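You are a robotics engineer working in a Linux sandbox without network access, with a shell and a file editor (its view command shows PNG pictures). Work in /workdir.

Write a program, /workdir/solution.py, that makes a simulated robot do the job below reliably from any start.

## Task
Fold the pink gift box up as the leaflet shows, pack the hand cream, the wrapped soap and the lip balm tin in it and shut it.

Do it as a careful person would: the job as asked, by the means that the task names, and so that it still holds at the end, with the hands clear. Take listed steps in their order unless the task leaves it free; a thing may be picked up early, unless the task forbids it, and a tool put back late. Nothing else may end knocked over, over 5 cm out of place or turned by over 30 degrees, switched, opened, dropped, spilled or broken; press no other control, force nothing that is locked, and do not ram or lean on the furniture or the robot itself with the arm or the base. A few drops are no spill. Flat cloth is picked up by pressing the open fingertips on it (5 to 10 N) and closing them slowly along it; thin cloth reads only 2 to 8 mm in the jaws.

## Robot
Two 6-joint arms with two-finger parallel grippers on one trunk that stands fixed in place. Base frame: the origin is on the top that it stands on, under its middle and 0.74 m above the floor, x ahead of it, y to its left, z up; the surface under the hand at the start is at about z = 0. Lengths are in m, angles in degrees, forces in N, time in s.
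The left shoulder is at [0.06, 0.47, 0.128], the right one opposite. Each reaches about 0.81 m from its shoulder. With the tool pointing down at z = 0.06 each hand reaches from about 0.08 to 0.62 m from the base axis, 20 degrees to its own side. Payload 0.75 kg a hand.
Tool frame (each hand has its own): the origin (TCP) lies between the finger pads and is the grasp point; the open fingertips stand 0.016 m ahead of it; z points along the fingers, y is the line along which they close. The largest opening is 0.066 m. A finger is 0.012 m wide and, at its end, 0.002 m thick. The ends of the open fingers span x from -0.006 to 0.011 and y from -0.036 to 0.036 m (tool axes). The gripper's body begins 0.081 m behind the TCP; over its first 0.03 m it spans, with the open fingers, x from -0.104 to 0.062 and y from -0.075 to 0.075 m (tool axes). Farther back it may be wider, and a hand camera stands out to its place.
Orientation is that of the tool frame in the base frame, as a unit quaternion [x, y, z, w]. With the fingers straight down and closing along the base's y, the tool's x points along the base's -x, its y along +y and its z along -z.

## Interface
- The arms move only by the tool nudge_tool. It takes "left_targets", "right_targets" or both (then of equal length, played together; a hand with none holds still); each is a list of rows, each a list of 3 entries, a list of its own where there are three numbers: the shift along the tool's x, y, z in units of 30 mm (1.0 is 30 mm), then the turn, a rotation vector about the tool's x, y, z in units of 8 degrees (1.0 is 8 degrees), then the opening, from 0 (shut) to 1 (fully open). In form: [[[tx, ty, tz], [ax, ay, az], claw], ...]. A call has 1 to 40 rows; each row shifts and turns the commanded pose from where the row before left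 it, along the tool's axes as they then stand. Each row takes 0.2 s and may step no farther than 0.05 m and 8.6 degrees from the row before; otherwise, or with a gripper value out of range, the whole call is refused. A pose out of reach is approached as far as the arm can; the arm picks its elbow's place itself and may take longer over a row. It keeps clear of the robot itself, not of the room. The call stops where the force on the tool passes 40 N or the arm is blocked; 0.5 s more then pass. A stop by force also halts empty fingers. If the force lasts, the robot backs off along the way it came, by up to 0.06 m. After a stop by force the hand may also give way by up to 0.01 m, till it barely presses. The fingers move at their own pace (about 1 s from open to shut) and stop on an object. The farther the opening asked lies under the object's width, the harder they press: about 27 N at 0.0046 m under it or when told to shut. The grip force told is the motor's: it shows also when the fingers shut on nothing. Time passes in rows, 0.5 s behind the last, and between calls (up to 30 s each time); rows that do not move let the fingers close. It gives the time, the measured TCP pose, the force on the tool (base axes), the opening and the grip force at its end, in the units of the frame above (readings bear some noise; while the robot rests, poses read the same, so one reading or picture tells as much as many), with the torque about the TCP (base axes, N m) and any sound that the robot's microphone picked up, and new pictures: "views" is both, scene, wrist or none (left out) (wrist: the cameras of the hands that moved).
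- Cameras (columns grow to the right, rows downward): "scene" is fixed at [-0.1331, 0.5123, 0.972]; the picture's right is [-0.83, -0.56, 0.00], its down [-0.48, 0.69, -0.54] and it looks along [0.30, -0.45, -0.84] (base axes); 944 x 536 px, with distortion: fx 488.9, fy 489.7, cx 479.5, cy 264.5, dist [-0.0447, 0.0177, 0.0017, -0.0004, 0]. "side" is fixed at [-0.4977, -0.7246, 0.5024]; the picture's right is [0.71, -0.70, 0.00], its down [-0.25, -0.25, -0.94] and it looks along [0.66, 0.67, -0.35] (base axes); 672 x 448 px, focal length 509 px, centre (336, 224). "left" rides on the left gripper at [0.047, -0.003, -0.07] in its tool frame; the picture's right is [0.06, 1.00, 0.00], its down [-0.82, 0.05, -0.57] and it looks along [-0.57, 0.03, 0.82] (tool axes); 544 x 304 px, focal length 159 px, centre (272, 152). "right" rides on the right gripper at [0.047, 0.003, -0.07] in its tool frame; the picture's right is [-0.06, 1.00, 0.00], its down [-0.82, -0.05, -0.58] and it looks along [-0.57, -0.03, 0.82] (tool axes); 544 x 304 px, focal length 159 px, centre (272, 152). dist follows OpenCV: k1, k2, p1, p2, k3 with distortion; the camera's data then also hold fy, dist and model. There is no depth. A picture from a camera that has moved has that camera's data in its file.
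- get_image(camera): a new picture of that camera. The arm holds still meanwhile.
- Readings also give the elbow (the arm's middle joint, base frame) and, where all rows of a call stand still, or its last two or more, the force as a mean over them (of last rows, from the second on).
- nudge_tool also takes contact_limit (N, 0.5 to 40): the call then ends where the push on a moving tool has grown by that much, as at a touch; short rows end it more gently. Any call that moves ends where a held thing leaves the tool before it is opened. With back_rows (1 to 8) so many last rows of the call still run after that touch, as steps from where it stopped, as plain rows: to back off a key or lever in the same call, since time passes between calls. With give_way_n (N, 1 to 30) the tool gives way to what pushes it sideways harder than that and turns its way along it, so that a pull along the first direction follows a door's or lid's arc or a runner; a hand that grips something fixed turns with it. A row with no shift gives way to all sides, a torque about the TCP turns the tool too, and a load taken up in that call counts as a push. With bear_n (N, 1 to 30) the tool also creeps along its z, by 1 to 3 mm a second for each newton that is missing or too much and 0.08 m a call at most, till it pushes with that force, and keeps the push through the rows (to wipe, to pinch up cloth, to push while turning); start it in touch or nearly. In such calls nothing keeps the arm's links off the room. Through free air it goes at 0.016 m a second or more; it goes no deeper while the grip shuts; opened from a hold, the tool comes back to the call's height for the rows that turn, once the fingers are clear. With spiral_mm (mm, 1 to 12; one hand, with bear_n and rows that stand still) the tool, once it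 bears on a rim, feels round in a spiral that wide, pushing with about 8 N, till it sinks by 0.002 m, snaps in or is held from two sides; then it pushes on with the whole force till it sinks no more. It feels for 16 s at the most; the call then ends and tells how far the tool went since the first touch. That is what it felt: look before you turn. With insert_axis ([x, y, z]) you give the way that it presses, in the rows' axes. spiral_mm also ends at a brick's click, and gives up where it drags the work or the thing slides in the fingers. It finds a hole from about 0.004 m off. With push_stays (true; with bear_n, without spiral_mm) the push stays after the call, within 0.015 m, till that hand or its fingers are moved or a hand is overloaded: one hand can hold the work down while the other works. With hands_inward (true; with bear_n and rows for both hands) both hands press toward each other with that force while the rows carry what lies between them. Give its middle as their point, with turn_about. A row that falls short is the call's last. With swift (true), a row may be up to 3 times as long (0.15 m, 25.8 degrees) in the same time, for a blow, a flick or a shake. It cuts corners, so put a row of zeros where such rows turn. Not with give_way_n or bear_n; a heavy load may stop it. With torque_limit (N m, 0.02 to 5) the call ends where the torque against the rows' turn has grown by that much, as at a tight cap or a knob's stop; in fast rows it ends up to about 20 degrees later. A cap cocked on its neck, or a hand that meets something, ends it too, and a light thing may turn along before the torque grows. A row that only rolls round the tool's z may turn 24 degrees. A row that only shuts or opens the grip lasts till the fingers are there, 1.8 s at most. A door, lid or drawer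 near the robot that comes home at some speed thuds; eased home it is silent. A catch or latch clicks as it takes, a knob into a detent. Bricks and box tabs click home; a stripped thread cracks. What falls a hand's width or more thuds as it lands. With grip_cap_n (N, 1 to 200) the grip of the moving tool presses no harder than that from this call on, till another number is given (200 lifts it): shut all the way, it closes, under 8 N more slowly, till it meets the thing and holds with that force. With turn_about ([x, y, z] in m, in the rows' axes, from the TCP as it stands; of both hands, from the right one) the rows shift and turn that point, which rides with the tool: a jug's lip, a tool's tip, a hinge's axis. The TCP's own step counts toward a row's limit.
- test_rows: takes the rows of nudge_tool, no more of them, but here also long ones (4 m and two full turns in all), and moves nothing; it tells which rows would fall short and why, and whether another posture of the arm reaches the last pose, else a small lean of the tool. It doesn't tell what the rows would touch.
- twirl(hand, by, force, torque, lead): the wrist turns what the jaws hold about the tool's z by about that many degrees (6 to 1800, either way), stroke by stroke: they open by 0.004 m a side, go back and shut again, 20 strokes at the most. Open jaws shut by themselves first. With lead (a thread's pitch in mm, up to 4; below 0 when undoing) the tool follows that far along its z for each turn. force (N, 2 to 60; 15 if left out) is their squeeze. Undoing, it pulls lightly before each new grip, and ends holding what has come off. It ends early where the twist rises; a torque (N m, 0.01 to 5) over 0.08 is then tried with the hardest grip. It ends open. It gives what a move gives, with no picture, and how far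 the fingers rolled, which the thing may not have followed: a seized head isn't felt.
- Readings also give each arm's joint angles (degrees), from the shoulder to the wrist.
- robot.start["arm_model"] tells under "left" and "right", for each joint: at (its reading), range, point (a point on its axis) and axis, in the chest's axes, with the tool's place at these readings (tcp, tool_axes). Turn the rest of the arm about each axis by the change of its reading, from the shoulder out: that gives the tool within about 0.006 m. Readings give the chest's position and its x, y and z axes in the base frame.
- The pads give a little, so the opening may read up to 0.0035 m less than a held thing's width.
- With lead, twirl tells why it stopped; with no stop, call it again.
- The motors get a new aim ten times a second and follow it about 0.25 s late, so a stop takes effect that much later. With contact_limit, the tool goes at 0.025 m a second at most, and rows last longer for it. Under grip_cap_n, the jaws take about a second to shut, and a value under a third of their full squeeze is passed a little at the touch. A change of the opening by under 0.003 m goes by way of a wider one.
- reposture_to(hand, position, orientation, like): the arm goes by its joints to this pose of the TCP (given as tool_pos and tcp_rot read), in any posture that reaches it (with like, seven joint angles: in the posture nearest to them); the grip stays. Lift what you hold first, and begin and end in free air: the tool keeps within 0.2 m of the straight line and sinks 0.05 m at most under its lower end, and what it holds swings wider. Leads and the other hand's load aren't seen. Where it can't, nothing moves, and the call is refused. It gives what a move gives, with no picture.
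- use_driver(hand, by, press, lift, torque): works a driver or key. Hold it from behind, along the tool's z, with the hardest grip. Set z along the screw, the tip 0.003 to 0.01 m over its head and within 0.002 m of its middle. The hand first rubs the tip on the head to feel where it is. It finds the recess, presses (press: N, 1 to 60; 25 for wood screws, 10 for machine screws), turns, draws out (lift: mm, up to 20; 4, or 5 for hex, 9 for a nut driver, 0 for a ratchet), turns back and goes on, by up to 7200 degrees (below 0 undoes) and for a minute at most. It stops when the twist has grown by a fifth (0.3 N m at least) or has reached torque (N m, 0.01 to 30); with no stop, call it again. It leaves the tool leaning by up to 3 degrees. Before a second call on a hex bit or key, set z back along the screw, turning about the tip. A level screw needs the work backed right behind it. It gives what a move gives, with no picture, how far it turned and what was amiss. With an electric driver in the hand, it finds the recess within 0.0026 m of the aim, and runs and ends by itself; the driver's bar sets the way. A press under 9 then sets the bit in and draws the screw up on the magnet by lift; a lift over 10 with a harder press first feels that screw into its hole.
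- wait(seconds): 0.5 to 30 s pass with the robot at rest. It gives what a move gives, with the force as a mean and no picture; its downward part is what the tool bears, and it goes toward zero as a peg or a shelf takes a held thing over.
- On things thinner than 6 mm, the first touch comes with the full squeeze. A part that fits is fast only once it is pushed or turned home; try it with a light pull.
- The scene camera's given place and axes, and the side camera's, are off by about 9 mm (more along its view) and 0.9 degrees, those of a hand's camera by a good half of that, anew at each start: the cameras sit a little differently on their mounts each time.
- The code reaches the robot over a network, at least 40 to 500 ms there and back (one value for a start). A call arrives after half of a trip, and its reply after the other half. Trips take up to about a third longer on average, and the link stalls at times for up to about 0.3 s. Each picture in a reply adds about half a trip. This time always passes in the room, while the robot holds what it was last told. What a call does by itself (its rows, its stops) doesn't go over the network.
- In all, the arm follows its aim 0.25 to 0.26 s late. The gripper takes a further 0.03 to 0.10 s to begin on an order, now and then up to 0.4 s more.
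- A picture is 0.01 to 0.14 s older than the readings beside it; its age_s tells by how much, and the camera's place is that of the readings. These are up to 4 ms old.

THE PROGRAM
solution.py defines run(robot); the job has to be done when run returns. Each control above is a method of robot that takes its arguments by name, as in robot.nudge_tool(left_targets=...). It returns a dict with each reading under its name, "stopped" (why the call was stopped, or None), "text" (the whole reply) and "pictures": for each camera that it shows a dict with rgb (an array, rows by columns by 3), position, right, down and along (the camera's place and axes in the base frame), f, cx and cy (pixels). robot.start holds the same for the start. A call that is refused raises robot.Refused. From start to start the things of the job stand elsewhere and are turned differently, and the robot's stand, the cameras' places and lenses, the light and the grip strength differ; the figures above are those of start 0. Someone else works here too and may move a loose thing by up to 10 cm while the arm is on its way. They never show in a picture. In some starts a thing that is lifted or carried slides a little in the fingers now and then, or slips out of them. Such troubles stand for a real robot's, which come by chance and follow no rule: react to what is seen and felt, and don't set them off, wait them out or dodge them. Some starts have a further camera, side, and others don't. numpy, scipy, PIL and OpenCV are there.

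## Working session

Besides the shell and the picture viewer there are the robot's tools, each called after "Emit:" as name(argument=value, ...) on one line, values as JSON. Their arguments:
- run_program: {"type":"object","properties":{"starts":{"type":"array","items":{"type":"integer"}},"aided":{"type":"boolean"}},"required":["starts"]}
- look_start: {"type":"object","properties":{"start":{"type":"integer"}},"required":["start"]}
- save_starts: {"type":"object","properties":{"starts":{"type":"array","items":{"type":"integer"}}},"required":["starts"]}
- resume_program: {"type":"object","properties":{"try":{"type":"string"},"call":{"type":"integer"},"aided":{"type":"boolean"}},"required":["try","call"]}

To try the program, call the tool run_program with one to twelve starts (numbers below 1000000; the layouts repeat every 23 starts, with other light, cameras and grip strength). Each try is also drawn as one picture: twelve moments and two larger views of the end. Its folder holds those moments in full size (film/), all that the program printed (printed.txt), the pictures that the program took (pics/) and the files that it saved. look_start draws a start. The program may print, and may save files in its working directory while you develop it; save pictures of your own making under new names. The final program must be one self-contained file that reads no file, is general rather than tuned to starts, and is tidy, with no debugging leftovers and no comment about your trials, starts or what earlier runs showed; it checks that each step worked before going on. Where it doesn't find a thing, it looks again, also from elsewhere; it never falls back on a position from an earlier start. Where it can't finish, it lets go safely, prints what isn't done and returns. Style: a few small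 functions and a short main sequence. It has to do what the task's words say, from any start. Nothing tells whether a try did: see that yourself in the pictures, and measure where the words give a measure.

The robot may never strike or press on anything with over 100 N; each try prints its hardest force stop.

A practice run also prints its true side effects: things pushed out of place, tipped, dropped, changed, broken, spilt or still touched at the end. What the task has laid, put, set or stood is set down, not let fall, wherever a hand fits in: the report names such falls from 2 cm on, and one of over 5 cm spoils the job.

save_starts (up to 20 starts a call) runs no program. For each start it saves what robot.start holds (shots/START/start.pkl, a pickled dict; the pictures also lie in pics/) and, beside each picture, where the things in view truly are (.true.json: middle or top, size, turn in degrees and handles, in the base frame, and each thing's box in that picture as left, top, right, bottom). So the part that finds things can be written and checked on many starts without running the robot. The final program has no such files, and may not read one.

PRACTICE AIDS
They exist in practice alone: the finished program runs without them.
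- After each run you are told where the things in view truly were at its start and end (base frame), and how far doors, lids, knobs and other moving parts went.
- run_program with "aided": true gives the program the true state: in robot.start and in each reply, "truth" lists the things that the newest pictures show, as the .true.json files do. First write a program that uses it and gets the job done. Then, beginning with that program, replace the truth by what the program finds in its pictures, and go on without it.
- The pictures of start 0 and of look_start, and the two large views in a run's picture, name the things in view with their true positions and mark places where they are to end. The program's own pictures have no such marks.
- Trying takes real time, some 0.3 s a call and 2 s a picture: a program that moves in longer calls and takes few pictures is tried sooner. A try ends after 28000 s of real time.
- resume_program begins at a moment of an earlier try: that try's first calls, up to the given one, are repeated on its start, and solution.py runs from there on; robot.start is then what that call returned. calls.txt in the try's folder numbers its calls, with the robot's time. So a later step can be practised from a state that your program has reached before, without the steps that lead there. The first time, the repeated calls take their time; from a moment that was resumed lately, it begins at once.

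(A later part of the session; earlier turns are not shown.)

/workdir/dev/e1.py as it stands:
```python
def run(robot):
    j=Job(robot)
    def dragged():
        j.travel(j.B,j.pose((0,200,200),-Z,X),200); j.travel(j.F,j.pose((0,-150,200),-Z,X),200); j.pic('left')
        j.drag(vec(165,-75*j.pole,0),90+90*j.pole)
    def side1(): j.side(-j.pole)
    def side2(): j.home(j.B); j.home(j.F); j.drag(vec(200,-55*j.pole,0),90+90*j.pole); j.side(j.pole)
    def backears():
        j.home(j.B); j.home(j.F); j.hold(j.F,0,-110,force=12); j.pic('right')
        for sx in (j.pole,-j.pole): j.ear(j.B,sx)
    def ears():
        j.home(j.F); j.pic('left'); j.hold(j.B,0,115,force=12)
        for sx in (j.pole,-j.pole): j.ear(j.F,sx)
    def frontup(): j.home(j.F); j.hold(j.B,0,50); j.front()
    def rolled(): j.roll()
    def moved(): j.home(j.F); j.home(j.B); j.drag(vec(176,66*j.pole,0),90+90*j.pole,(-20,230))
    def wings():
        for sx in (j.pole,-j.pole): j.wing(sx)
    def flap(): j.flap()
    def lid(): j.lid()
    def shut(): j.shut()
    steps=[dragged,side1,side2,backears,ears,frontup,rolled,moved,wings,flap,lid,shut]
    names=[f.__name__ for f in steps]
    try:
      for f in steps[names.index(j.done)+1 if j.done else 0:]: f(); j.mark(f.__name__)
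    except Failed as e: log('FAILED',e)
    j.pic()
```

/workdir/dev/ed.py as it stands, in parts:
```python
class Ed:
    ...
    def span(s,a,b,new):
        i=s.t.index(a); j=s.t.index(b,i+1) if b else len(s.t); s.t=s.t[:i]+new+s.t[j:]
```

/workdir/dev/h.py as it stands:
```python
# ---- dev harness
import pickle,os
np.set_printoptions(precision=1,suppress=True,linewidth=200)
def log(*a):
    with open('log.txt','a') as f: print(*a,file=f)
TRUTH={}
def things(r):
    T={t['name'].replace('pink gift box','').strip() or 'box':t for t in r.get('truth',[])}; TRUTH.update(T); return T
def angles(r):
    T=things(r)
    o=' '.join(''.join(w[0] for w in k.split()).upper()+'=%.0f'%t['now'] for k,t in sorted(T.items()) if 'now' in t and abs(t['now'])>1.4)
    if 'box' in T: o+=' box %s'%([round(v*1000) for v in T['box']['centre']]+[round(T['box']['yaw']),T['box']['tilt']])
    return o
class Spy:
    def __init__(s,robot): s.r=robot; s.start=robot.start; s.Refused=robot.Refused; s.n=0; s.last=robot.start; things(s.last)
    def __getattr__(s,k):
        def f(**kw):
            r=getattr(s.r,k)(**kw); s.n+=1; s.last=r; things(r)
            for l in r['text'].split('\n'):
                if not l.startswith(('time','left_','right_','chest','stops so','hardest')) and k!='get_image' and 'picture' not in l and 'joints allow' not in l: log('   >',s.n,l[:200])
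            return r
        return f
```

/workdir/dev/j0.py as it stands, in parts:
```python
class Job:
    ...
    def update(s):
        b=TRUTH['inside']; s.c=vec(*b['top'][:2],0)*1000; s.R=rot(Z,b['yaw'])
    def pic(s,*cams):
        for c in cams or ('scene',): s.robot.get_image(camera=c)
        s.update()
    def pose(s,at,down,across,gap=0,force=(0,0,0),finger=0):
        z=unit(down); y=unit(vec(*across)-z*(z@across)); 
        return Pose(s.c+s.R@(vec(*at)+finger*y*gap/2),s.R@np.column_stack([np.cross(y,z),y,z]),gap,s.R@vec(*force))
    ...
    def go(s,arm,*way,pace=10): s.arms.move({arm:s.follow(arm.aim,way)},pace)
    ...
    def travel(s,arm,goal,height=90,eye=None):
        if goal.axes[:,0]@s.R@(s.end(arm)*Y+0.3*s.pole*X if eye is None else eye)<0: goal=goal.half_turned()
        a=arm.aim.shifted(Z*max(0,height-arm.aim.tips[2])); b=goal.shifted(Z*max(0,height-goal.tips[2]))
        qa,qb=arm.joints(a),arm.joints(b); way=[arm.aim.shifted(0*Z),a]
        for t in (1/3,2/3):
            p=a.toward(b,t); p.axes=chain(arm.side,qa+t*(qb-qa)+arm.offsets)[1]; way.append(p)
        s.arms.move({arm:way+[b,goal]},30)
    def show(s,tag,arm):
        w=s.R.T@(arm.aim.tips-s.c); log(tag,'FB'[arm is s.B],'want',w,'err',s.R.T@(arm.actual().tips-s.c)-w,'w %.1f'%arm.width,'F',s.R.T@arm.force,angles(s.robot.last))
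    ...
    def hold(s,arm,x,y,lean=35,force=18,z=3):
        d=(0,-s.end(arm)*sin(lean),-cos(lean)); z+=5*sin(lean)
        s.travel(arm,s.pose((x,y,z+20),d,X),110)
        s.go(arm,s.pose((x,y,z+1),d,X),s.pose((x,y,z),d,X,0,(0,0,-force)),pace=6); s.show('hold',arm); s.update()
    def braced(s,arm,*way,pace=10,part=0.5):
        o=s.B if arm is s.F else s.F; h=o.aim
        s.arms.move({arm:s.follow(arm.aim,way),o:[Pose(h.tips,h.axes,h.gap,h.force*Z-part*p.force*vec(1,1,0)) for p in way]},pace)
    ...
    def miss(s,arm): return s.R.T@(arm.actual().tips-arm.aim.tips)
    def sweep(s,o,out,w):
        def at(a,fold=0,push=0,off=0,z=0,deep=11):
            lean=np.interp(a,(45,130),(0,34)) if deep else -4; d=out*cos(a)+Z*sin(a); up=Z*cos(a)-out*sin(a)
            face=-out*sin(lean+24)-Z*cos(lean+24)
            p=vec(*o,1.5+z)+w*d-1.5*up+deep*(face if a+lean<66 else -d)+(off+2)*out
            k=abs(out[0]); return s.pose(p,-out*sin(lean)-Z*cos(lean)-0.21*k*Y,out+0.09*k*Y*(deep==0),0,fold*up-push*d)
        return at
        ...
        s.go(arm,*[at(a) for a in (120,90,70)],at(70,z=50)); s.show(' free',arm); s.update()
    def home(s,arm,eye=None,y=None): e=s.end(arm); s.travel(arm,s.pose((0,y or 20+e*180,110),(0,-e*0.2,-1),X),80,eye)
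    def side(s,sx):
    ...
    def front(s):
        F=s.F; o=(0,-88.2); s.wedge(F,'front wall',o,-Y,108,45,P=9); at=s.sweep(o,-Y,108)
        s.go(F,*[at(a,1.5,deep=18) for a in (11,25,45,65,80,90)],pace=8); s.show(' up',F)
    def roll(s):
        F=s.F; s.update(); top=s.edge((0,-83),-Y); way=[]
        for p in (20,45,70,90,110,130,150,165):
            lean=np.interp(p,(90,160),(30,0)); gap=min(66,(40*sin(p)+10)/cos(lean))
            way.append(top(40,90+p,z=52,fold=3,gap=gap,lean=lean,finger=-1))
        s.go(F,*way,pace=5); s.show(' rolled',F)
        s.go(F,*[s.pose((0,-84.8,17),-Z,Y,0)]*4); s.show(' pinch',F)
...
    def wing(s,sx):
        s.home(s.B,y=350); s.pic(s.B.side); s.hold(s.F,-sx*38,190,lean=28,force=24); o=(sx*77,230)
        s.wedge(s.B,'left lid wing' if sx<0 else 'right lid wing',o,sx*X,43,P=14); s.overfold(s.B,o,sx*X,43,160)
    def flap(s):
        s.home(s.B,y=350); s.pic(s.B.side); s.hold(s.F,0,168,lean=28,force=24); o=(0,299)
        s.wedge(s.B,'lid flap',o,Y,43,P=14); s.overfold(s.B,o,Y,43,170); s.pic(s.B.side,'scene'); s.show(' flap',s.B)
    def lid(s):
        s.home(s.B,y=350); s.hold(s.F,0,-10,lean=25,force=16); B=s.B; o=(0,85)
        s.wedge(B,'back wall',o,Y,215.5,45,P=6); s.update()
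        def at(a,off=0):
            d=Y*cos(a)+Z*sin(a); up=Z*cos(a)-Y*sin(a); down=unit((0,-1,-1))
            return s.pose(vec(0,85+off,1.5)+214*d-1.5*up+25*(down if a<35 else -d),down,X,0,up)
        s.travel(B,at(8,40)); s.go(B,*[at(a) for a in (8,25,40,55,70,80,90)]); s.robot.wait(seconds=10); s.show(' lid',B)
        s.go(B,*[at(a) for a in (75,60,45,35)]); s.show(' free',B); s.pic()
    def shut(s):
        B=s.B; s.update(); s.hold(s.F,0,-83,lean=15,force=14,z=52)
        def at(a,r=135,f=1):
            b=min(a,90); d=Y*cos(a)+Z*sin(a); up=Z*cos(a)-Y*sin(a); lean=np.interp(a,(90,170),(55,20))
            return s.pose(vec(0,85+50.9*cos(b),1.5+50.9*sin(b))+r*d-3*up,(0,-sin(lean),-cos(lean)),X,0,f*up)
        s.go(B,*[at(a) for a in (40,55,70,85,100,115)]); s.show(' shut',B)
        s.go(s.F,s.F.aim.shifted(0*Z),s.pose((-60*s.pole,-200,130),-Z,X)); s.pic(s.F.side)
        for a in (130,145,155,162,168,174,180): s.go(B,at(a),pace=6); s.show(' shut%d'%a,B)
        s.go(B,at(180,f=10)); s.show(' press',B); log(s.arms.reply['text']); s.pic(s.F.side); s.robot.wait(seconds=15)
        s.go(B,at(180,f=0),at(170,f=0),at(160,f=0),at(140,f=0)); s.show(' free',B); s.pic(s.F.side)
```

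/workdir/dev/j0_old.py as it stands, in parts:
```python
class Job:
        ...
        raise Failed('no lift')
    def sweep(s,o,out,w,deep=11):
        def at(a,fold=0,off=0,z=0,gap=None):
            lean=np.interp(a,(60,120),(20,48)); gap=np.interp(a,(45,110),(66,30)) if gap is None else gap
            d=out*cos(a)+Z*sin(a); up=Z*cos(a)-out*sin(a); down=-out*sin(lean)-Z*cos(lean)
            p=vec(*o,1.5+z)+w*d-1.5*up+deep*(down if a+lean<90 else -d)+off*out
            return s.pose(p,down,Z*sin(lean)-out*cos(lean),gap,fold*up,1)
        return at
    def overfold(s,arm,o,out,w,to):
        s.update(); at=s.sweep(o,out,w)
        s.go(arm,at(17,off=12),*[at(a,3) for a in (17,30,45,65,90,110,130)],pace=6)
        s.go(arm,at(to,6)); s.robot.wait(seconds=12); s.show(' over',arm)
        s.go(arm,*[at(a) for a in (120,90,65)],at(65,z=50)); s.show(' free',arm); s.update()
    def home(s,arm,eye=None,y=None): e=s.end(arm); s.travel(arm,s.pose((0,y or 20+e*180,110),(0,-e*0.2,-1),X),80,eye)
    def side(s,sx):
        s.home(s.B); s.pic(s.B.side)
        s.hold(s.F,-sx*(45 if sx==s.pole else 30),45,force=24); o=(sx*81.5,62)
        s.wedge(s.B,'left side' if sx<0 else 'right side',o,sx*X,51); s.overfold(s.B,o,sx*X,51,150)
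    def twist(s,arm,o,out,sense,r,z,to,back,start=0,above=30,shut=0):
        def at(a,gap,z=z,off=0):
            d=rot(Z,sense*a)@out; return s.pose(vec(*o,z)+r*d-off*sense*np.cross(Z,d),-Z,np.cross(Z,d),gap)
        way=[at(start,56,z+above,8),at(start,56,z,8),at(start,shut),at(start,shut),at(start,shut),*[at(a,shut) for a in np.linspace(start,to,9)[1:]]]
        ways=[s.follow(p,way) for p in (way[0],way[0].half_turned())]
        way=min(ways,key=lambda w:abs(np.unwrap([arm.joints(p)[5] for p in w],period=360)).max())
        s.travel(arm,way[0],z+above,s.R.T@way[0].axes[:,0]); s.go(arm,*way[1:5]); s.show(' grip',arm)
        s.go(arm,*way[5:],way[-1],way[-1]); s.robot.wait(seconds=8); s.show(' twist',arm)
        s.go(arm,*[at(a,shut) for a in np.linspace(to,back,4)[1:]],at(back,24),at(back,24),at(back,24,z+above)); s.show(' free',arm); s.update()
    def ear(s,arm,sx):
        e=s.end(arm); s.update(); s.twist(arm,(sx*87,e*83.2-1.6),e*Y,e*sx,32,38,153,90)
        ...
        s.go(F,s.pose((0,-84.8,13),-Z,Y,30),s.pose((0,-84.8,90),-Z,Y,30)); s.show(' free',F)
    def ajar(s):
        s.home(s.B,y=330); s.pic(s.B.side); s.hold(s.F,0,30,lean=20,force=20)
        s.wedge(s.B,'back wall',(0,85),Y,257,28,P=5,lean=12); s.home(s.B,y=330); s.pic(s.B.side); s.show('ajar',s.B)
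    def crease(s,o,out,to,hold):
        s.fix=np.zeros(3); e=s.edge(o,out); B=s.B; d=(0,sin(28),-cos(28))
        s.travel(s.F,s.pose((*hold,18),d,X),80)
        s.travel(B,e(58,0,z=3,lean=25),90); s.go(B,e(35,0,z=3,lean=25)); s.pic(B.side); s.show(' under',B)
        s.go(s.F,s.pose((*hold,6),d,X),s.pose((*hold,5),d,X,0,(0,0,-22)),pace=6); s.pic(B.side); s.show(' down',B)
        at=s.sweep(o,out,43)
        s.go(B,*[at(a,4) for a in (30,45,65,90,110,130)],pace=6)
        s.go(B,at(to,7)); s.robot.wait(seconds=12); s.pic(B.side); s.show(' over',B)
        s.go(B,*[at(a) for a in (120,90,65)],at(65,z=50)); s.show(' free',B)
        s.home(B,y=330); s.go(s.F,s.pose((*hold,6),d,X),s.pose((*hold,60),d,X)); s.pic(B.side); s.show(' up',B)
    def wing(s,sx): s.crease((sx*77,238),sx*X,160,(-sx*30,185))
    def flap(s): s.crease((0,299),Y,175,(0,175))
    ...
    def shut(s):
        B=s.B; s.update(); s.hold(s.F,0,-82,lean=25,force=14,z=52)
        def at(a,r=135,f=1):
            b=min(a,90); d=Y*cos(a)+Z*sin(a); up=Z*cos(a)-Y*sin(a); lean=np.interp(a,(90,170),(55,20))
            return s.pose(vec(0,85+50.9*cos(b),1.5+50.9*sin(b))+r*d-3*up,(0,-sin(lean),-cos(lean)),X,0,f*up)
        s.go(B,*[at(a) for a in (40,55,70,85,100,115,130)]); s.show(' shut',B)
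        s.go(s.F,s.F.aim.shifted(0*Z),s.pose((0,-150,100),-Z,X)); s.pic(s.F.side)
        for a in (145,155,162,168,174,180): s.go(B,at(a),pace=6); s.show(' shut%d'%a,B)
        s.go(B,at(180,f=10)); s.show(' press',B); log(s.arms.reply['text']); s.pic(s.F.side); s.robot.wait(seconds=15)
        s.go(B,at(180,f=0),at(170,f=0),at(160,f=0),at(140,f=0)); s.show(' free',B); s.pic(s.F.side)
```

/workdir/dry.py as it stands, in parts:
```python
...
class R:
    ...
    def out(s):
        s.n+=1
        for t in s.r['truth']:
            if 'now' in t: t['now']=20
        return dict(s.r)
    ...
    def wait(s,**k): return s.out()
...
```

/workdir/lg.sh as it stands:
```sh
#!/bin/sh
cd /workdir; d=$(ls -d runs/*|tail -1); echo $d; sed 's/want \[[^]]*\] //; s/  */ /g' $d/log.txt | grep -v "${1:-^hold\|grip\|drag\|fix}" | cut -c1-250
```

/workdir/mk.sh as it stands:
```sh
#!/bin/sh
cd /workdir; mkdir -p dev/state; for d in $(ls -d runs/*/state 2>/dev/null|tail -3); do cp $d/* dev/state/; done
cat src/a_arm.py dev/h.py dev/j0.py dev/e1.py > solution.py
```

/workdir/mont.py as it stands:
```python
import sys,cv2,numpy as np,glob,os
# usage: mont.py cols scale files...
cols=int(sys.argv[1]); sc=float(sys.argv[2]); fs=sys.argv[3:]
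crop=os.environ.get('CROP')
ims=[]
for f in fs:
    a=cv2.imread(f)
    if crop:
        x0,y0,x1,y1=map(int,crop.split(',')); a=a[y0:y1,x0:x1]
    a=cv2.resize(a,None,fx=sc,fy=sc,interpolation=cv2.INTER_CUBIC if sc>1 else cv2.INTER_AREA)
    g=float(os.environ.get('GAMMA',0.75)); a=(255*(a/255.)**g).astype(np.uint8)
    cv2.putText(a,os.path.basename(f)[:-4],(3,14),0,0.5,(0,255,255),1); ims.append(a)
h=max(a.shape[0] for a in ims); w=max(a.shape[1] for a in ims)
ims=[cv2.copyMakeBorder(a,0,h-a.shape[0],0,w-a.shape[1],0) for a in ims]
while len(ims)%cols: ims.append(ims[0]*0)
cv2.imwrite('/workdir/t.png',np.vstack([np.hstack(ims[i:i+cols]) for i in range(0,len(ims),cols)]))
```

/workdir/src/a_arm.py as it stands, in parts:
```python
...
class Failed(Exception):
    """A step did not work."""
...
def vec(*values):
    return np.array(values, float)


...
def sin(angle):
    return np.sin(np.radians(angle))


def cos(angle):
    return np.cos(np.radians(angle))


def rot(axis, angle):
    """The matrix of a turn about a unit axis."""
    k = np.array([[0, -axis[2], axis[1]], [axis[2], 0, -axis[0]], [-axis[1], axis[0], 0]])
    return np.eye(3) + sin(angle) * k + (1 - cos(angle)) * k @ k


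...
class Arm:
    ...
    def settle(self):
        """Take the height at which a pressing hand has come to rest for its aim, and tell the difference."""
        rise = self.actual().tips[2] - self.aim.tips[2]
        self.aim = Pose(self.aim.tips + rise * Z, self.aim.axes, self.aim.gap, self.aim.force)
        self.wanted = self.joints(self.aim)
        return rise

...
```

Emit:
resume_program(try="053_start5", call=71, aided=true)

```text
start 5: the program ran to its end; ended at 316 s after 23 calls; force stops 0; side effects: gift is still touched; gift front is still touched; gift inner is still touched; picture: runs/054_start5/film.png
truly, at the start (base frame, m): pink gift box middle [0.166, -0.078, 0.002], turned -175.0 degrees; hand cream middle [0.233, 0.257, 0.019], turned -99.0 degrees; pink gift box inside top [0.166, -0.079, 0.003], turned -175.0 degrees; wrapped soap middle [0.16, 0.268, 0.019], turned -99.0 degrees; lip balm tin middle [0.085, 0.28, 0.019], turned -99.0 degrees; pink gift box left front ear middle [0.264, 0.043, 0.002], turned to -0.0 degrees (shut 90.0, open 0.0); pink gift box left side middle [0.273, -0.069, 0.002], turned to -0.0 degrees (shut 90.0, open 0.0); gift box leaflet middle [0.501, 0.029, 0.133], turned -83.0 degrees; pink gift box front wall middle [0.157, 0.034, 0.002], turned to -0.0 degrees (shut 90.0, open 0.0); pink gift box wall top middle [0.155, 0.063, 0.002], turned to -0.0 degrees (shut 90.0, open 0.0); pink gift box inner wall middle [0.153, 0.091, 0.002], turned to -0.0 degrees (shut 90.0, open 0.0); pink gift box left back ear middle [0.282, -0.181, 0.002], turned to 0.0 degrees (shut 90.0, open 0.0); pink gift box back wall middle [0.175, -0.19, 0.002], turned to -0.0 degrees (shut 90.0, open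 0.0); pink gift box right front ear middle [0.05, 0.026, 0.002], turned to -0.0 degrees (shut 90.0, open 0.0); pink gift box right side middle [0.059, -0.086, 0.002], turned to -0.0 degrees (shut 90.0, open 0.0); gift goods board middle [0.158, 0.268, 0.005], turned -99.0 degrees
truly, at the end (base frame, m): pink gift box middle [0.206, -0.053, 0.001], turned 178.0 degrees; hand cream middle [0.233, 0.257, 0.019], turned -99.0 degrees; pink gift box inside top [0.206, -0.054, 0.003], turned 178.0 degrees; wrapped soap middle [0.16, 0.268, 0.019], turned -99.0 degrees; lip balm tin middle [0.085, 0.28, 0.019], turned -99.0 degrees; pink gift box inner wall middle [0.208, 0.027, 0.029], turned to 100.6 degrees (shut 90.0, open 0.0); pink gift box front wall middle [0.208, 0.034, 0.027], turned to 90.0 degrees (shut 90.0, open 0.0); pink gift box wall top middle [0.208, 0.03, 0.053], turned to 79.8 degrees (shut 90.0, open 0.0); pink gift box left front ear middle [0.261, 0.029, 0.028], turned to 89.6 degrees (shut 90.0, open 0.0); pink gift box right back ear middle [0.15, -0.134, 0.028], turned to 91.1 degrees (shut 90.0, open 0.0); pink gift box back wall middle [0.203, -0.165, 0.002], turned to 0.3 degrees (shut 90.0, open 0.0); pink gift box right front ear middle [0.155, 0.032, 0.028], turned to 89.6 degrees (shut 90.0, open 0.0); pink gift box left back ear middle [0.257, -0.137, 0.028], turned to 90.9 degrees (shut 90.0, open 0.0); pink gift box right side middle [0.124, -0.051, 0.027], turned to 88.8 degrees (shut 90.0, open 0.0); pink gift box left side middle [0.288, -0.055, 0.027], turned to 88.8 degrees (shut 90.0, open 0.0); pink gift box lid middle [0.2, -0.272, 0.002], turned to -0.3 degrees (shut 90.0, open 0.0)
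truly, parts that move: pink gift box left front ear turns from 90 (shut) to 0 (open) degrees: -0 at the start, -27.9 to 153.2 on the way, 89.6 at the end; pink gift box left side turns from 90 (shut) to 0 (open) degrees: -0 at the start, -0 to 146.6 on the way, 88.8 at the end; pink gift box front wall turns from 90 (shut) to 0 (open) degrees: -0 at the start, -0.1 to 90.2 on the way, 90 at the end; pink gift box wall top turns from 90 (shut) to 0 (open) degrees: -0 at the start, -1.4 to 96.5 on the way, 79.8 at the end; pink gift box inner wall turns from 90 (shut) to 0 (open) degrees: -0 at the start, -0.9 to 107.3 on the way, 100.6 at the end; pink gift box left back ear turns from 90 (shut) to 0 (open) degrees: 0 at the start, -27.9 to 153.1 on the way, 90.9 at the end; pink gift box back wall turns from 90 (shut) to 0 (open) degrees: -0 at the start, -0.3 to 0.4 on the way, 0.3 at the end; pink gift box right front ear turns from 90 (shut) to 0 (open) degrees: -0 at the start, -27.9 to 154.6 on the way, 89.6 at the end
```

```bash
cd /workdir && ./lg.sh 'hold\|grip\|twist\|free' | sed '/MARK/!s/ \(LBE\|LFE\|RBE\|RFE\|LS\|RS\)=[-0-9]*//g; /slid\|MARK/!s/box.*//; s/ w 0.[01]//' 
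```

```text
runs/054_start5
 dn F err [ 2.3 -1.3 0. ] F [-0.5 -1.4 9.8] 
 in F err [2.4 0.1 0. ] F [ 2.8 -12. 3.8] 
 lift F err [ 4.4 5. -0.6] F [ 0.8 -3.1 -1. ] FW=4 
 dn F err [ 0.7 -1.1 -0.1] F [ 0.7 -0.6 15.2] FW=4 
 in F err [ 0.6 -2.2 0.2] F [ 1.9 -14.8 7.5] FW=4 
 lift F err [ 0.8 2.9 -2.4] F [-0. -5.2 -0.5] FW=37 IW=9 WT=10 
 up F err [-1. 0. 0.6] F [ 1.1 -3.6 1.1] FW=73 IW=26 WT=13 
MARK frontup call 88 t 302.9 FW=73 IW=26 LBE=91 LFE=91 LS=88 RBE=91 RFE=92 RS=88 WT=13 box [206, -53, 1, 178, 0]
 rolled F err [-0.6 4.3 3.4] w 22.3 F [-0.1 3.8 3.1] FW=89 IW=63 WT=96 
 pinch F err [-0.8 -0.3 2.7] w 8.4 F [-1.2 0.2 -1.3] FW=90 IW=107 WT=73 
 push F err [-0.5 0.1 4.9] w 8.4 F [-1.5 -1.1 24.1] FW=90 IW=101 WT=80 
 > 92 heard: click, click
 push F err [-0.6 0. 4.8] w 8.4 F [-1.4 -0.7 26.6] FW=90 IW=101 WT=80 
 > 93 left hand out of reach, approached as far as the arm can: row 1 (row 1: the arm can't take that pose from this posture; short by 0.0 m and 4.0 degrees)
FAILED a pose was out of reach
```

```bash
cd /workdir && python - <<'E'
from dev.ed import Ed
with Ed('dev/j0.py') as e:
  e.span("        for k in range(3): s.go(F,*[s.pose((0,-84.8,14)","    def wing(",'''        s.go(F,*[s.pose((0,-84.8,17),-Z,Y,0,-18*Z)]*7); s.show(' push',F)
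        s.go(F,s.pose((0,-84.8,18),-Z,Y,0),*[s.pose((0,-84.8,19),-Z,Y,30)]*2,s.pose((0,-84.8,80),-Z,Y,30)); s.show(' off',F)
''')
  e.sub("108,45,P=7","108,45,P=9"); e.sub("s.hold(s.F,0,180,lean=28","s.hold(s.F,0,168,lean=28")
  e.sub("        s.hold(s.F,0,-10,lean=25,force=16); B=s.B","        s.home(s.B,y=350); s.hold(s.F,0,-10,lean=25,force=16); B=s.B")
  e.sub("for a in (40,55,70,85,100,115,130)]); s.show(' shut',B)","for a in (40,55,70,85,100,115)]); s.show(' shut',B)"); e.sub("(145,155,162","(130,145,155,162")
E
./mk.sh; python dry.py frontup
```

```text
dry ok 94 calls 532 s
```

Emit:
resume_program(try="054_start5", call=88, aided=true)

```text
start 5: the program ran to its end; ended at 587 s after 91 calls; force stops 0; side effects: gift is still touched; picture: runs/055_start5/film.png
truly, at the start (base frame, m): pink gift box middle [0.166, -0.078, 0.002], turned -175.0 degrees; hand cream middle [0.233, 0.257, 0.019], turned -99.0 degrees; pink gift box inside top [0.166, -0.079, 0.003], turned -175.0 degrees; wrapped soap middle [0.16, 0.268, 0.019], turned -99.0 degrees; lip balm tin middle [0.085, 0.28, 0.019], turned -99.0 degrees; pink gift box left front ear middle [0.264, 0.043, 0.002], turned to -0.0 degrees (shut 90.0, open 0.0); pink gift box left side middle [0.273, -0.069, 0.002], turned to -0.0 degrees (shut 90.0, open 0.0); gift box leaflet middle [0.501, 0.029, 0.133], turned -83.0 degrees; pink gift box front wall middle [0.157, 0.034, 0.002], turned to -0.0 degrees (shut 90.0, open 0.0); pink gift box wall top middle [0.155, 0.063, 0.002], turned to -0.0 degrees (shut 90.0, open 0.0); pink gift box inner wall middle [0.153, 0.091, 0.002], turned to -0.0 degrees (shut 90.0, open 0.0); pink gift box left back ear middle [0.282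, -0.181, 0.002], turned to 0.0 degrees (shut 90.0, open 0.0); pink gift box back wall middle [0.175, -0.19, 0.002], turned to -0.0 degrees (shut 90.0, open 0.0); pink gift box right front ear middle [0.05, 0.026, 0.002], turned to -0.0 degrees (shut 90.0, open 0.0); pink gift box right side middle [0.059, -0.086, 0.002], turned to -0.0 degrees (shut 90.0, open 0.0); gift goods board middle [0.158, 0.268, 0.005], turned -99.0 degrees
truly, at the end (base frame, m): pink gift box middle [0.179, 0.04, 0.002], turned -180.0 degrees; hand cream middle [0.233, 0.257, 0.019], turned -99.0 degrees; pink gift box inside top [0.179, 0.038, 0.003], turned -180.0 degrees; wrapped soap middle [0.16, 0.268, 0.019], turned -99.0 degrees; lip balm tin middle [0.085, 0.28, 0.019], turned -99.0 degrees; pink gift box lid flap middle [0.181, -0.256, 0.022], turned to 103.4 degrees (shut 90.0, open 0.0); pink gift box inner wall middle [0.178, 0.119, 0.029], turned to 105.6 degrees (shut 90.0, open 0.0); pink gift box left side middle [0.261, 0.04, 0.027], turned to 88.5 degrees (shut 90.0, open 0.0); pink gift box front wall middle [0.178, 0.126, 0.027], turned to 89.7 degrees (shut 90.0, open 0.0); pink gift box right side middle [0.097, 0.039, 0.027], turned to 88.5 degrees (shut 90.0, open 0.0); pink gift box wall top middle [0.178, 0.123, 0.054], turned to 73.3 degrees (shut 90.0, open 0.0); pink gift box left front ear middle [0.231, 0.124, 0.028], turned to 89.6 degrees (shut 90.0, open 0.0); pink gift box right front ear middle [0.125, 0.123, 0.028], turned to 89.6 degrees (shut 90.0, open 0.0); pink gift box left back ear middle [0.233, -0.043, 0.028], turned to 90.3 degrees (shut 90.0, open 0.0); pink gift box right back ear middle [0.126, -0.044, 0.028], turned to 90.6 degrees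 (shut 90.0, open 0.0); pink gift box lid middle [0.18, -0.18, 0.002], turned to -0.0 degrees (shut 90.0, open 0.0)
truly, parts that move: pink gift box left front ear turns from 90 (shut) to 0 (open) degrees: -0 at the start, -0 to 91.1 on the way, 89.6 at the end; pink gift box left side turns from 90 (shut) to 0 (open) degrees: -0 at the start, -0 to 89.4 on the way, 88.5 at the end; pink gift box front wall turns from 90 (shut) to 0 (open) degrees: -0 at the start, -0 to 90.2 on the way, 89.7 at the end; pink gift box wall top turns from 90 (shut) to 0 (open) degrees: -0 at the start, -1.4 to 92.4 on the way, 73.3 at the end; pink gift box inner wall turns from 90 (shut) to 0 (open) degrees: -0 at the start, -0.9 to 110.4 on the way, 105.6 at the end; pink gift box left back ear turns from 90 (shut) to 0 (open) degrees: 0 at the start, 0 to 91 on the way, 90.3 at the end; pink gift box back wall turns from 90 (shut) to 0 (open) degrees: -0 at the start, -0.2 to 0.4 on the way, 0.1 at the end; pink gift box right front ear turns from 90 (shut) to 0 (open) degrees: -0 at the start, -0 to 91.8 on the way, 89.6 at the end
```

```bash
cd /workdir && ./lg.sh 'hold\|grip\|twist\|^left\|^right\|^chest' | sed 's/ \(LBE\|LFE\|RBE\|RFE\|LS\|RS\|FW\|IW\|WT\)=[-0-9]*//g; /slid\|MARK\|shut/!s/box.*//; s/ w 0.[01]//' 
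```

```text
runs/055_start5
 rolled F err [-0.9 4. 3.3] w 21.9 F [0.1 3.9 1.8] 
 pinch F err [-1.1 -0.3 2.1] w 8.4 F [-0.8 -0.8 -5.2] 
 push F err [-0.8 -0.2 1.7] w 8.1 F [-2.7 4.3 23. ] 
 off F err [-0.1 -0.2 -1.4] w 30.2 F [-1.1 -0.4 -2.7] 
MARK rolled call 92 t 317.2 box [206, -53, 1, 178, 0]
drag miss [ 30. -120.] 2.0
drag miss [ 7. -15.] 0.0
drag miss [ 1. -1.] -1.0
drag F err [-0.4 -0. -2.1] w 0.2 F [-0.3 0.2 -1.1] 
MARK moved call 102 t 347.6 box [177, 67, 2, -179, 0]
 dn B err [0.8 2.9 1.6] F [-0. 4.1 23.7] 
 in B err [3.6 3.6 0.2] F [20.3 0.7 6.1] 
 lift B err [-1.2 3.5 0.6] F [11.8 3.5 4.8] RLW=50 
 free B err [0.2 1.4 1.8] F [ 0.7 -0.1 2.1] RLW=22 
 over B err [ 0.1 3.1 -0.3] F [ 2. -1.7 4.5] RLW=167 
 free B err [-0.5 3.1 1.5] F [-0.3 -0.2 -1.4] RLW=100 
 dn B err [1.4 3.3 2. ] F [ 4.3 6.9 20. ] RLW=100 
 in B err [1.2 5.6 0.3] F [-19.3 -2.4 5.4] RLW=100 
 lift B err [4.6 5.3 0.3] F [-12. 0.1 3.2] LLW=48 RLW=100 
 free B err [1. 3. 1.5] F [ 0.4 -0.4 1.6] LLW=20 RLW=100 
 over B err [-0.7 1.9 0.3] F [-4.2 -2.7 5. ] LLW=170 RLW=100 
 free B err [-0.2 1.9 0.7] F [-0.3 -0.7 -1.9] LLW=102 RLW=100 
MARK wings call 130 t 436.9 LLW=102 RLW=100 box [179, 70, 2, 180, 0]
 dn B err [ 0.9 3.9 -0.1] F [ 0.1 -0.2 7.3] LLW=102 RLW=100 
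 slid F err [-0.4 0.3 2.7] w 0.2 F [-2.8 11.5 22.5] LLW=102 RLW=100 box [179, 61, 2, 180, 0]
 in B err [0.6 1.5 0.3] F [ 2.2 18.4 -0.4] LLW=102 RLW=100 
 lift B err [-0.9 -9.7 3.3] F [ 0.2 0.3 -2.3] LLW=102 LF=11 RLW=100 
 free B err [-0.8 2.6 1.5] F [-0.2 0.2 1. ] LLW=102 LF=11 RLW=100 
 over B err [-0. 2.8 -1.1] F [-3. -0.6 11.4] LLW=102 LF=172 RLW=100 
 free B err [0.3 3. 0.1] F [ 0. 0.7 -1.9] LLW=102 LF=103 RLW=100 
 flap B err [0.3 3. 0.1] F [ 0. 0.7 -1.9] LLW=102 LF=103 RLW=100 
MARK flap call 146 t 485.1 LLW=102 LF=103 RLW=100 box [178, 64, 2, -180, 0]
 dn B err [1.7 3.7 0.5] F [0. 0.2 2.4] LF=105 
 slid F err [-1.1 0.8 1.9] w 0.2 F [-3. 4.8 12.9] LF=114 box [178, 57, 2, -180, 0]
 in B err [ 0.9 -0.4 0.4] F [ 0.8 3.2 -0.5] LLW=102 LF=118 
 lift B err [ 0.2 -0.6 -0.3] F [ 0. 2.8 -1.1] LF=103 
 free B err [-1.4 2. 0.6] F [ 0.3 -0.4 2.1] LF=103 
 dn B err [-0.8 3.8 0. ] F [0.3 0.9 6.5] LF=104 
 slid F err [-1.7 2.6 2. ] w 0.2 F [-1.8 5.2 19.9] LF=114 box [179, 50, 2, -180, 0]
 in B err [-0.4 -0.4 1.6] F [ 0.4 7.7 -1.1] LLW=102 LF=118 
 lift B err [-0.2 -1.6 -1.1] F [ 0.6 1.5 -1.1] LF=103 
 free B err [-1.3 1.4 0.4] F [-0.6 -0.2 1.9] LF=103 
 dn B err [0. 2.7 0.1] F [-1.5 0.2 8.8] LF=107 
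 slid F err [-2.1 3.3 2.1] w 0.2 F [-1.7 6.9 16.4] LF=115 box [179, 44, 2, -180, 0]
 in B err [ 0.1 -0.1 0.6] F [0.7 4.9 0.5] LF=118 
 lift B err [-1.2 -1.8 -1.2] F [ 1.5 2.2 -1.1] LF=103 
 free B err [-1.2 1.8 0.1] F [0.3 0.5 2.4] LF=103 
 dn B err [-0.6 1.8 -0. ] F [ 1.2 0.9 13.9] LF=107 
 slid F err [-1.7 4. 2.1] w 0.2 F [-3.5 6.3 17.7] LF=116 box [179, 38, 2, -180, 0]
 in B err [-1.1 -0.1 0.3] F [1.5 8.2 0.9] LF=118 
 lift B err [-1.2 -2.1 -2.4] F [ 0.6 2.1 -0.9] LF=103 
 free B err [-1.8 1.6 -0.8] F [0.2 0.5 2.4] LF=103 
FAILED no lift
```

```bash
cd /workdir && python - <<'E'
from dev.ed import Ed
with Ed('dev/j0.py') as e:
  e.span("    def sweep(","    def home(",'''    def sweep(s,o,out,w,deep=11):
        def at(a,fold=0,off=0,z=0):
            lean=np.interp(a,(60,120),(20,48)); gap=np.interp(a,(45,110),(66,30))
            d=out*cos(a)+Z*sin(a); up=Z*cos(a)-out*sin(a); down=-out*sin(lean)-Z*cos(lean)
            p=vec(*o,1.5+z)+w*d-1.5*up+deep*(down if a+lean<90 else -d)+off*out
            return s.pose(p,down,Z*sin(lean)-out*cos(lean),gap,fold*up,1)
        return at
    def wedge(s,arm,name,o,out,w,to=45,P=12,eye=None):
        k=abs(out[0]); z=1; f=200/w
        def at(a,fold=0,push=0,off=-1,above=0):
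            d=out*cos(a)+Z*sin(a); up=Z*cos(a)-out*sin(a)
            return s.pose(vec(*o,1.5+z+above)+w*d-1.5*up+(off+2)*out,0.07*out-Z-0.21*k*Y,out+0.09*k*Y,0,fold*up-push*d)
        s.travel(arm,at(0,off=8,above=20),80,eye)
        for _ in range(4):
            s.update(); z=1
            s.go(arm,at(0,off=7,above=6),at(0,-5,off=7),pace=5); s.show(' dn',arm); z+=arm.settle()
            s.braced(arm,at(0,-9,4,7),at(0,-9,4),at(0,-9,P),pace=3); s.show(' in',arm)
            s.braced(arm,at(0,0,P),*[at(a,f*min(1,a/15),P) for a in np.linspace(0,to,5)[1:]],pace=4); s.show(' lift',arm)
            s.braced(arm,at(to),at(to-10,off=15),at(10,off=12)); s.show(' free',arm)
            if TRUTH[name]['now']>8: return
        raise Failed('no lift')
    def overfold(s,arm,o,out,w,to,start=True):
        at=s.sweep(o,out,w); f=160/w
        if start: s.update(); s.go(arm,at(17,off=14,z=20),at(17,off=12),pace=6)
        s.go(arm,*[at(a,f) for a in (17,30,45,65,90,110,130)],at(to,2*f),pace=6); s.robot.wait(seconds=12); s.show(' over',arm)
        s.go(arm,*[at(a) for a in (120,90,65)],at(65,z=50)); s.show(' free',arm); s.update()
''')
  e.sub("at=s.sweep(o,-Y,108)","at=s.sweep(o,-Y,108,18)"); e.sub("*[at(a,1.5,deep=18) for a in (11,","at(11,off=14,z=20),at(11,off=12),*[at(a,1.5) for a in (11,")
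  e.sub("s.show(' push',F)\n","s.show(' push',F)\n        h=s.arms.heard\n        for _ in range(6):\n            if 'click' not in h: h+=s.robot.wait(seconds=1.5)['text']; s.show(' wait',F)\n")
  e.span("    def flap(","        def at(a,off=0):\n            d=Y*cos",'''    def ajar(s):
        B=s.B; s.home(B,y=350); s.hold(s.F,0,10,lean=25,force=14); sx=-s.pole; s.pic(s.F.side)
        at=lambda a,gap,z=0:s.pose(vec(sx*71,85,z)+rot(X,a)@vec(0,160,29),(sx*0.2,0,-1),X,gap)
        s.travel(B,at(0,40,40)); s.go(B,at(0,40),*[at(0,0)]*3,at(15,0),at(30,0),at(42,0)); s.robot.wait(seconds=6); s.show(' ajar',B)
        s.go(B,at(15,0),at(15,30),at(15,30),at(15,30,50)); s.show(' free',B); s.update()
    def flap(s):
        o=(0,299); at=s.sweep(o,Y,43); B=s.B; u=lambda y,z:s.pose((0,y,z),(0,-sin(38),-cos(38)),Y,66,finger=-1)
        s.travel(B,u(375,50),130,X*s.pole); s.go(B,u(350,5),u(332,4)); s.pic(B.side); s.show(' under',B)
        s.hold(s.F,0,168,lean=28,force=24); s.pic(B.side); s.show(' down',B)
        s.overfold(B,o,Y,43,172,False)
        s.home(B,y=350); s.home(s.F,y=-10); s.pic(B.side,s.F.side); s.show(' up',B)
    def lid(s):
        s.hold(s.F,0,-10,lean=25,force=16); B=s.B; o=(0,85)
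''')
with Ed('dev/e1.py') as e:
  e.sub("    def flap","    def ajar(): j.ajar()\n    def flap"); e.sub("wings,flap","wings,ajar,flap")
E
./mk.sh; python dry.py wings
```

```text
dry ok 46 calls 534 s
```

Emit:
resume_program(try="055_start5", call=130, aided=true)

```text
start 5: the program ran to its end; ended at 592 s after 46 calls; force stops 0; side effects: gift lid is still touched; picture: runs/056_start5/film.png
truly, at the start (base frame, m): pink gift box middle [0.166, -0.078, 0.002], turned -175.0 degrees; hand cream middle [0.233, 0.257, 0.019], turned -99.0 degrees; pink gift box inside top [0.166, -0.079, 0.003], turned -175.0 degrees; wrapped soap middle [0.16, 0.268, 0.019], turned -99.0 degrees; lip balm tin middle [0.085, 0.28, 0.019], turned -99.0 degrees; pink gift box left front ear middle [0.264, 0.043, 0.002], turned to -0.0 degrees (shut 90.0, open 0.0); pink gift box left side middle [0.273, -0.069, 0.002], turned to -0.0 degrees (shut 90.0, open 0.0); gift box leaflet middle [0.501, 0.029, 0.133], turned -83.0 degrees; pink gift box front wall middle [0.157, 0.034, 0.002], turned to -0.0 degrees (shut 90.0, open 0.0); pink gift box wall top middle [0.155, 0.063, 0.002], turned to -0.0 degrees (shut 90.0, open 0.0); pink gift box inner wall middle [0.153, 0.091, 0.002], turned to -0.0 degrees (shut 90.0, open 0.0); pink gift box left back ear middle [0.282, -0.181, 0.002], turned to 0.0 degrees (shut 90.0, open 0.0); pink gift box back wall middle [0.175, -0.19, 0.002], turned to -0.0 degrees (shut 90.0, open 0.0); pink gift box right front ear middle [0.05, 0.026, 0.002], turned to -0.0 degrees (shut 90.0, open 0.0); pink gift box right side middle [0.059, -0.086, 0.002], turned to -0.0 degrees (shut 90.0, open 0.0); gift goods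 board middle [0.158, 0.268, 0.005], turned -99.0 degrees
truly, at the end (base frame, m): pink gift box middle [0.168, 0.107, 0.002], turned 171.0 degrees; hand cream middle [0.233, 0.257, 0.019], turned -99.0 degrees; pink gift box inside top [0.168, 0.105, 0.003], turned 171.0 degrees; wrapped soap middle [0.16, 0.268, 0.019], turned -99.0 degrees; lip balm tin middle [0.085, 0.28, 0.019], turned -99.0 degrees; pink gift box lid flap middle [0.175, 0.148, 0.136], turned to 103.1 degrees (shut 90.0, open 0.0); pink gift box lid middle [0.164, 0.076, 0.104], turned to 59.4 degrees (shut 90.0, open 0.0); pink gift box left lid wing middle [0.238, 0.08, 0.09], turned to 100.2 degrees (shut 90.0, open 0.0); pink gift box right lid wing middle [0.093, 0.103, 0.09], turned to 100.0 degrees (shut 90.0, open 0.0); pink gift box wall top middle [0.181, 0.189, 0.053], turned to 79.4 degrees (shut 90.0, open 0.0); pink gift box inner wall middle [0.181, 0.186, 0.029], turned to 99.6 degrees (shut 90.0, open 0.0); pink gift box left front ear middle [0.233, 0.181, 0.027], turned to 89.6 degrees (shut 90.0, open 0.0); pink gift box left side middle [0.249, 0.094, 0.027], turned to 89.6 degrees (shut 90.0, open 0.0); pink gift box front wall middle [0.182, 0.193, 0.027], turned to 89.5 degrees (shut 90.0, open 0.0); pink gift box right side middle [0.088, 0.12, 0.027], turned to 89.6 degrees (shut 90.0, open 0.0); pink gift box right front ear middle [0.13, 0.197, 0.027], turned to 89.6 degrees (shut 90.0, open 0.0)
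truly, parts that move: pink gift box left front ear turns from 90 (shut) to 0 (open) degrees: -0 at the start, -0 to 91 on the way, 89.6 at the end; pink gift box left side turns from 90 (shut) to 0 (open) degrees: -0 at the start, -0 to 89.6 on the way, 89.6 at the end; pink gift box front wall turns from 90 (shut) to 0 (open) degrees: -0 at the start, -0 to 90.5 on the way, 89.5 at the end; pink gift box wall top turns from 90 (shut) to 0 (open) degrees: -0 at the start, -0 to 92.4 on the way, 79.4 at the end; pink gift box inner wall turns from 90 (shut) to 0 (open) degrees: -0 at the start, -0 to 110.4 on the way, 99.6 at the end; pink gift box left back ear turns from 90 (shut) to 0 (open) degrees: 0 at the start, 0 to 90.9 on the way, 90.4 at the end; pink gift box back wall turns from 90 (shut) to 0 (open) degrees: -0 at the start, -0.2 to 90.5 on the way, 89.7 at the end; pink gift box right front ear turns from 90 (shut) to 0 (open) degrees: -0 at the start, -0 to 91.8 on the way, 89.6 at the end
```

```bash
cd /workdir && ./lg.sh 'hold\|grip\|twist\|^left\|^right\|^chest' | sed 's/ \(LBE\|LFE\|RBE\|RFE\|LS\|RS\|FW\|IW\|WT\)=[-0-9]*//g; s/ w 0.[01]//' 
```

```text
runs/056_start5
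 ajar B err [-0.6 5.8 -3.6] w 2.9 F [ 1.7 6.7 -2.1] BW=40 LLW=98 box [179, 70, 1, 180, 0]
 free B err [-0.4 2.7 -0.4] w 29.9 F [-0.3 -0.1 -2.5] BW=13 LLW=100 box [179, 70, 1, 180, 0]
MARK ajar call 138 t 467.8 BW=13 LLW=100 box [179, 70, 1, 180, 0]
 under B err [ 1.2 2.6 -0.5] w 65.9 F [1.6 2. 0.7] L=-2 box [179, 70, 1, 180, 0]
 down B err [-0.1 1.3 -0.1] w 65.9 F [ 0.8 0.6 -0.9] BW=12 LLW=100 LF=12 RLW=100 box [179, 68, 20, 180, 12]
 over B err [-1. 5.3 0.5] w 29.1 F [ 3. 12.3 16.4] BW=12 LLW=100 LF=172 RLW=100 box [179, 70, 20, 180, 12]
 free B err [-0.4 2.7 -0.2] w 54.8 F [-1.5 -0.6 -1.6] BW=12 LLW=100 LF=103 RLW=100 box [179, 70, 20, 180, 12]
 up B err [-1.5 2.9 1.3] F [-0.7 -0.9 -1.2] BW=13 LF=103 box [179, 72, 2, 180, 0]
MARK flap call 151 t 511.6 BW=13 LF=103 box [179, 72, 2, 180, 0]
 lid B err [ 0.6 4.1 -0.8] F [ 0.4 2.7 -0.4] BW=84 L=9 LF=103 RLW=100 box [179, 73, 1, 180, 0]
 free B err [-0.1 2.7 2.9] F [-1.2 -2.3 0.4] LLW=100 LF=103 box [179, 73, 1, 180, 0]
MARK lid call 158 t 542.6 LLW=100 LF=103 box [179, 73, 1, 180, 0]
 > 160 heard: click, click
 shut B err [-1.7 3.5 0.1] F [ 1.3 4.1 -0.1] LLW=100 L=23 LF=103 RLW=100 box [179, 73, 3, 180, 1]
 shut130 B err [-0.7 3.5 0.3] F [1.5 3.9 0.1] BW=90 LLW=100 L=36 LF=103 RLW=100 box [173, 102, 4, 174, 1]
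 shut145 B err [-1.1 4. 0.5] F [0.2 4.5 0.3] BW=90 LLW=100 L=51 LF=103 RLW=100 box [170, 107, 2, 171, 0]
 shut155 B err [-2.4 3.5 1.2] F [1.5 5.1 0. ] LLW=100 L=62 LF=103 RLW=100 box [170, 107, 2, 171, 0]
 shut162 B err [-2.4 2.6 0.5] F [ 1.2 5.5 -0.2] LLW=100 L=70 LF=103 RLW=100 box [170, 107, 2, 171, 0]
 shut168 B err [-2.1 2.7 1.4] F [-0.2 5.8 -0.5] LLW=100 L=77 LF=103 RLW=100 box [170, 107, 2, 171, 0]
 shut174 B err [-1.6 4. 1.5] F [0.9 6.8 0.5] LLW=100 L=84 LF=103 RLW=100 box [170, 107, 2, 171, 0]
 shut180 B err [-1.9 2.9 2.5] F [-1. 0.1 2.8] LLW=100 L=90 LF=103 RLW=100 box [170, 107, 2, 171, 0]
 press B err [-1.5 4.2 -2. ] F [-1.7 -7.4 13.2] LLW=100 L=92 LF=103 RLW=100 box [169, 106, 2, 171, 0]
time: 572.0
 free B err [-1.8 2.1 1.6] F [ 0.4 -5.3 0.5] LLW=100 L=59 LF=103 RLW=100 box [168, 107, 2, 171, 0]
MARK shut call 175 t 591.5 LLW=100 L=59 LF=103 RLW=100 box [168, 107, 2, 171, 0]
```

```bash
cd /workdir && python mont.py 2 1 $(ls runs/056_start5/pics/*scene.png|tail -2) $(ls runs/056_start5/pics/*left.png|tail -2)
```

```text
(no output)
```

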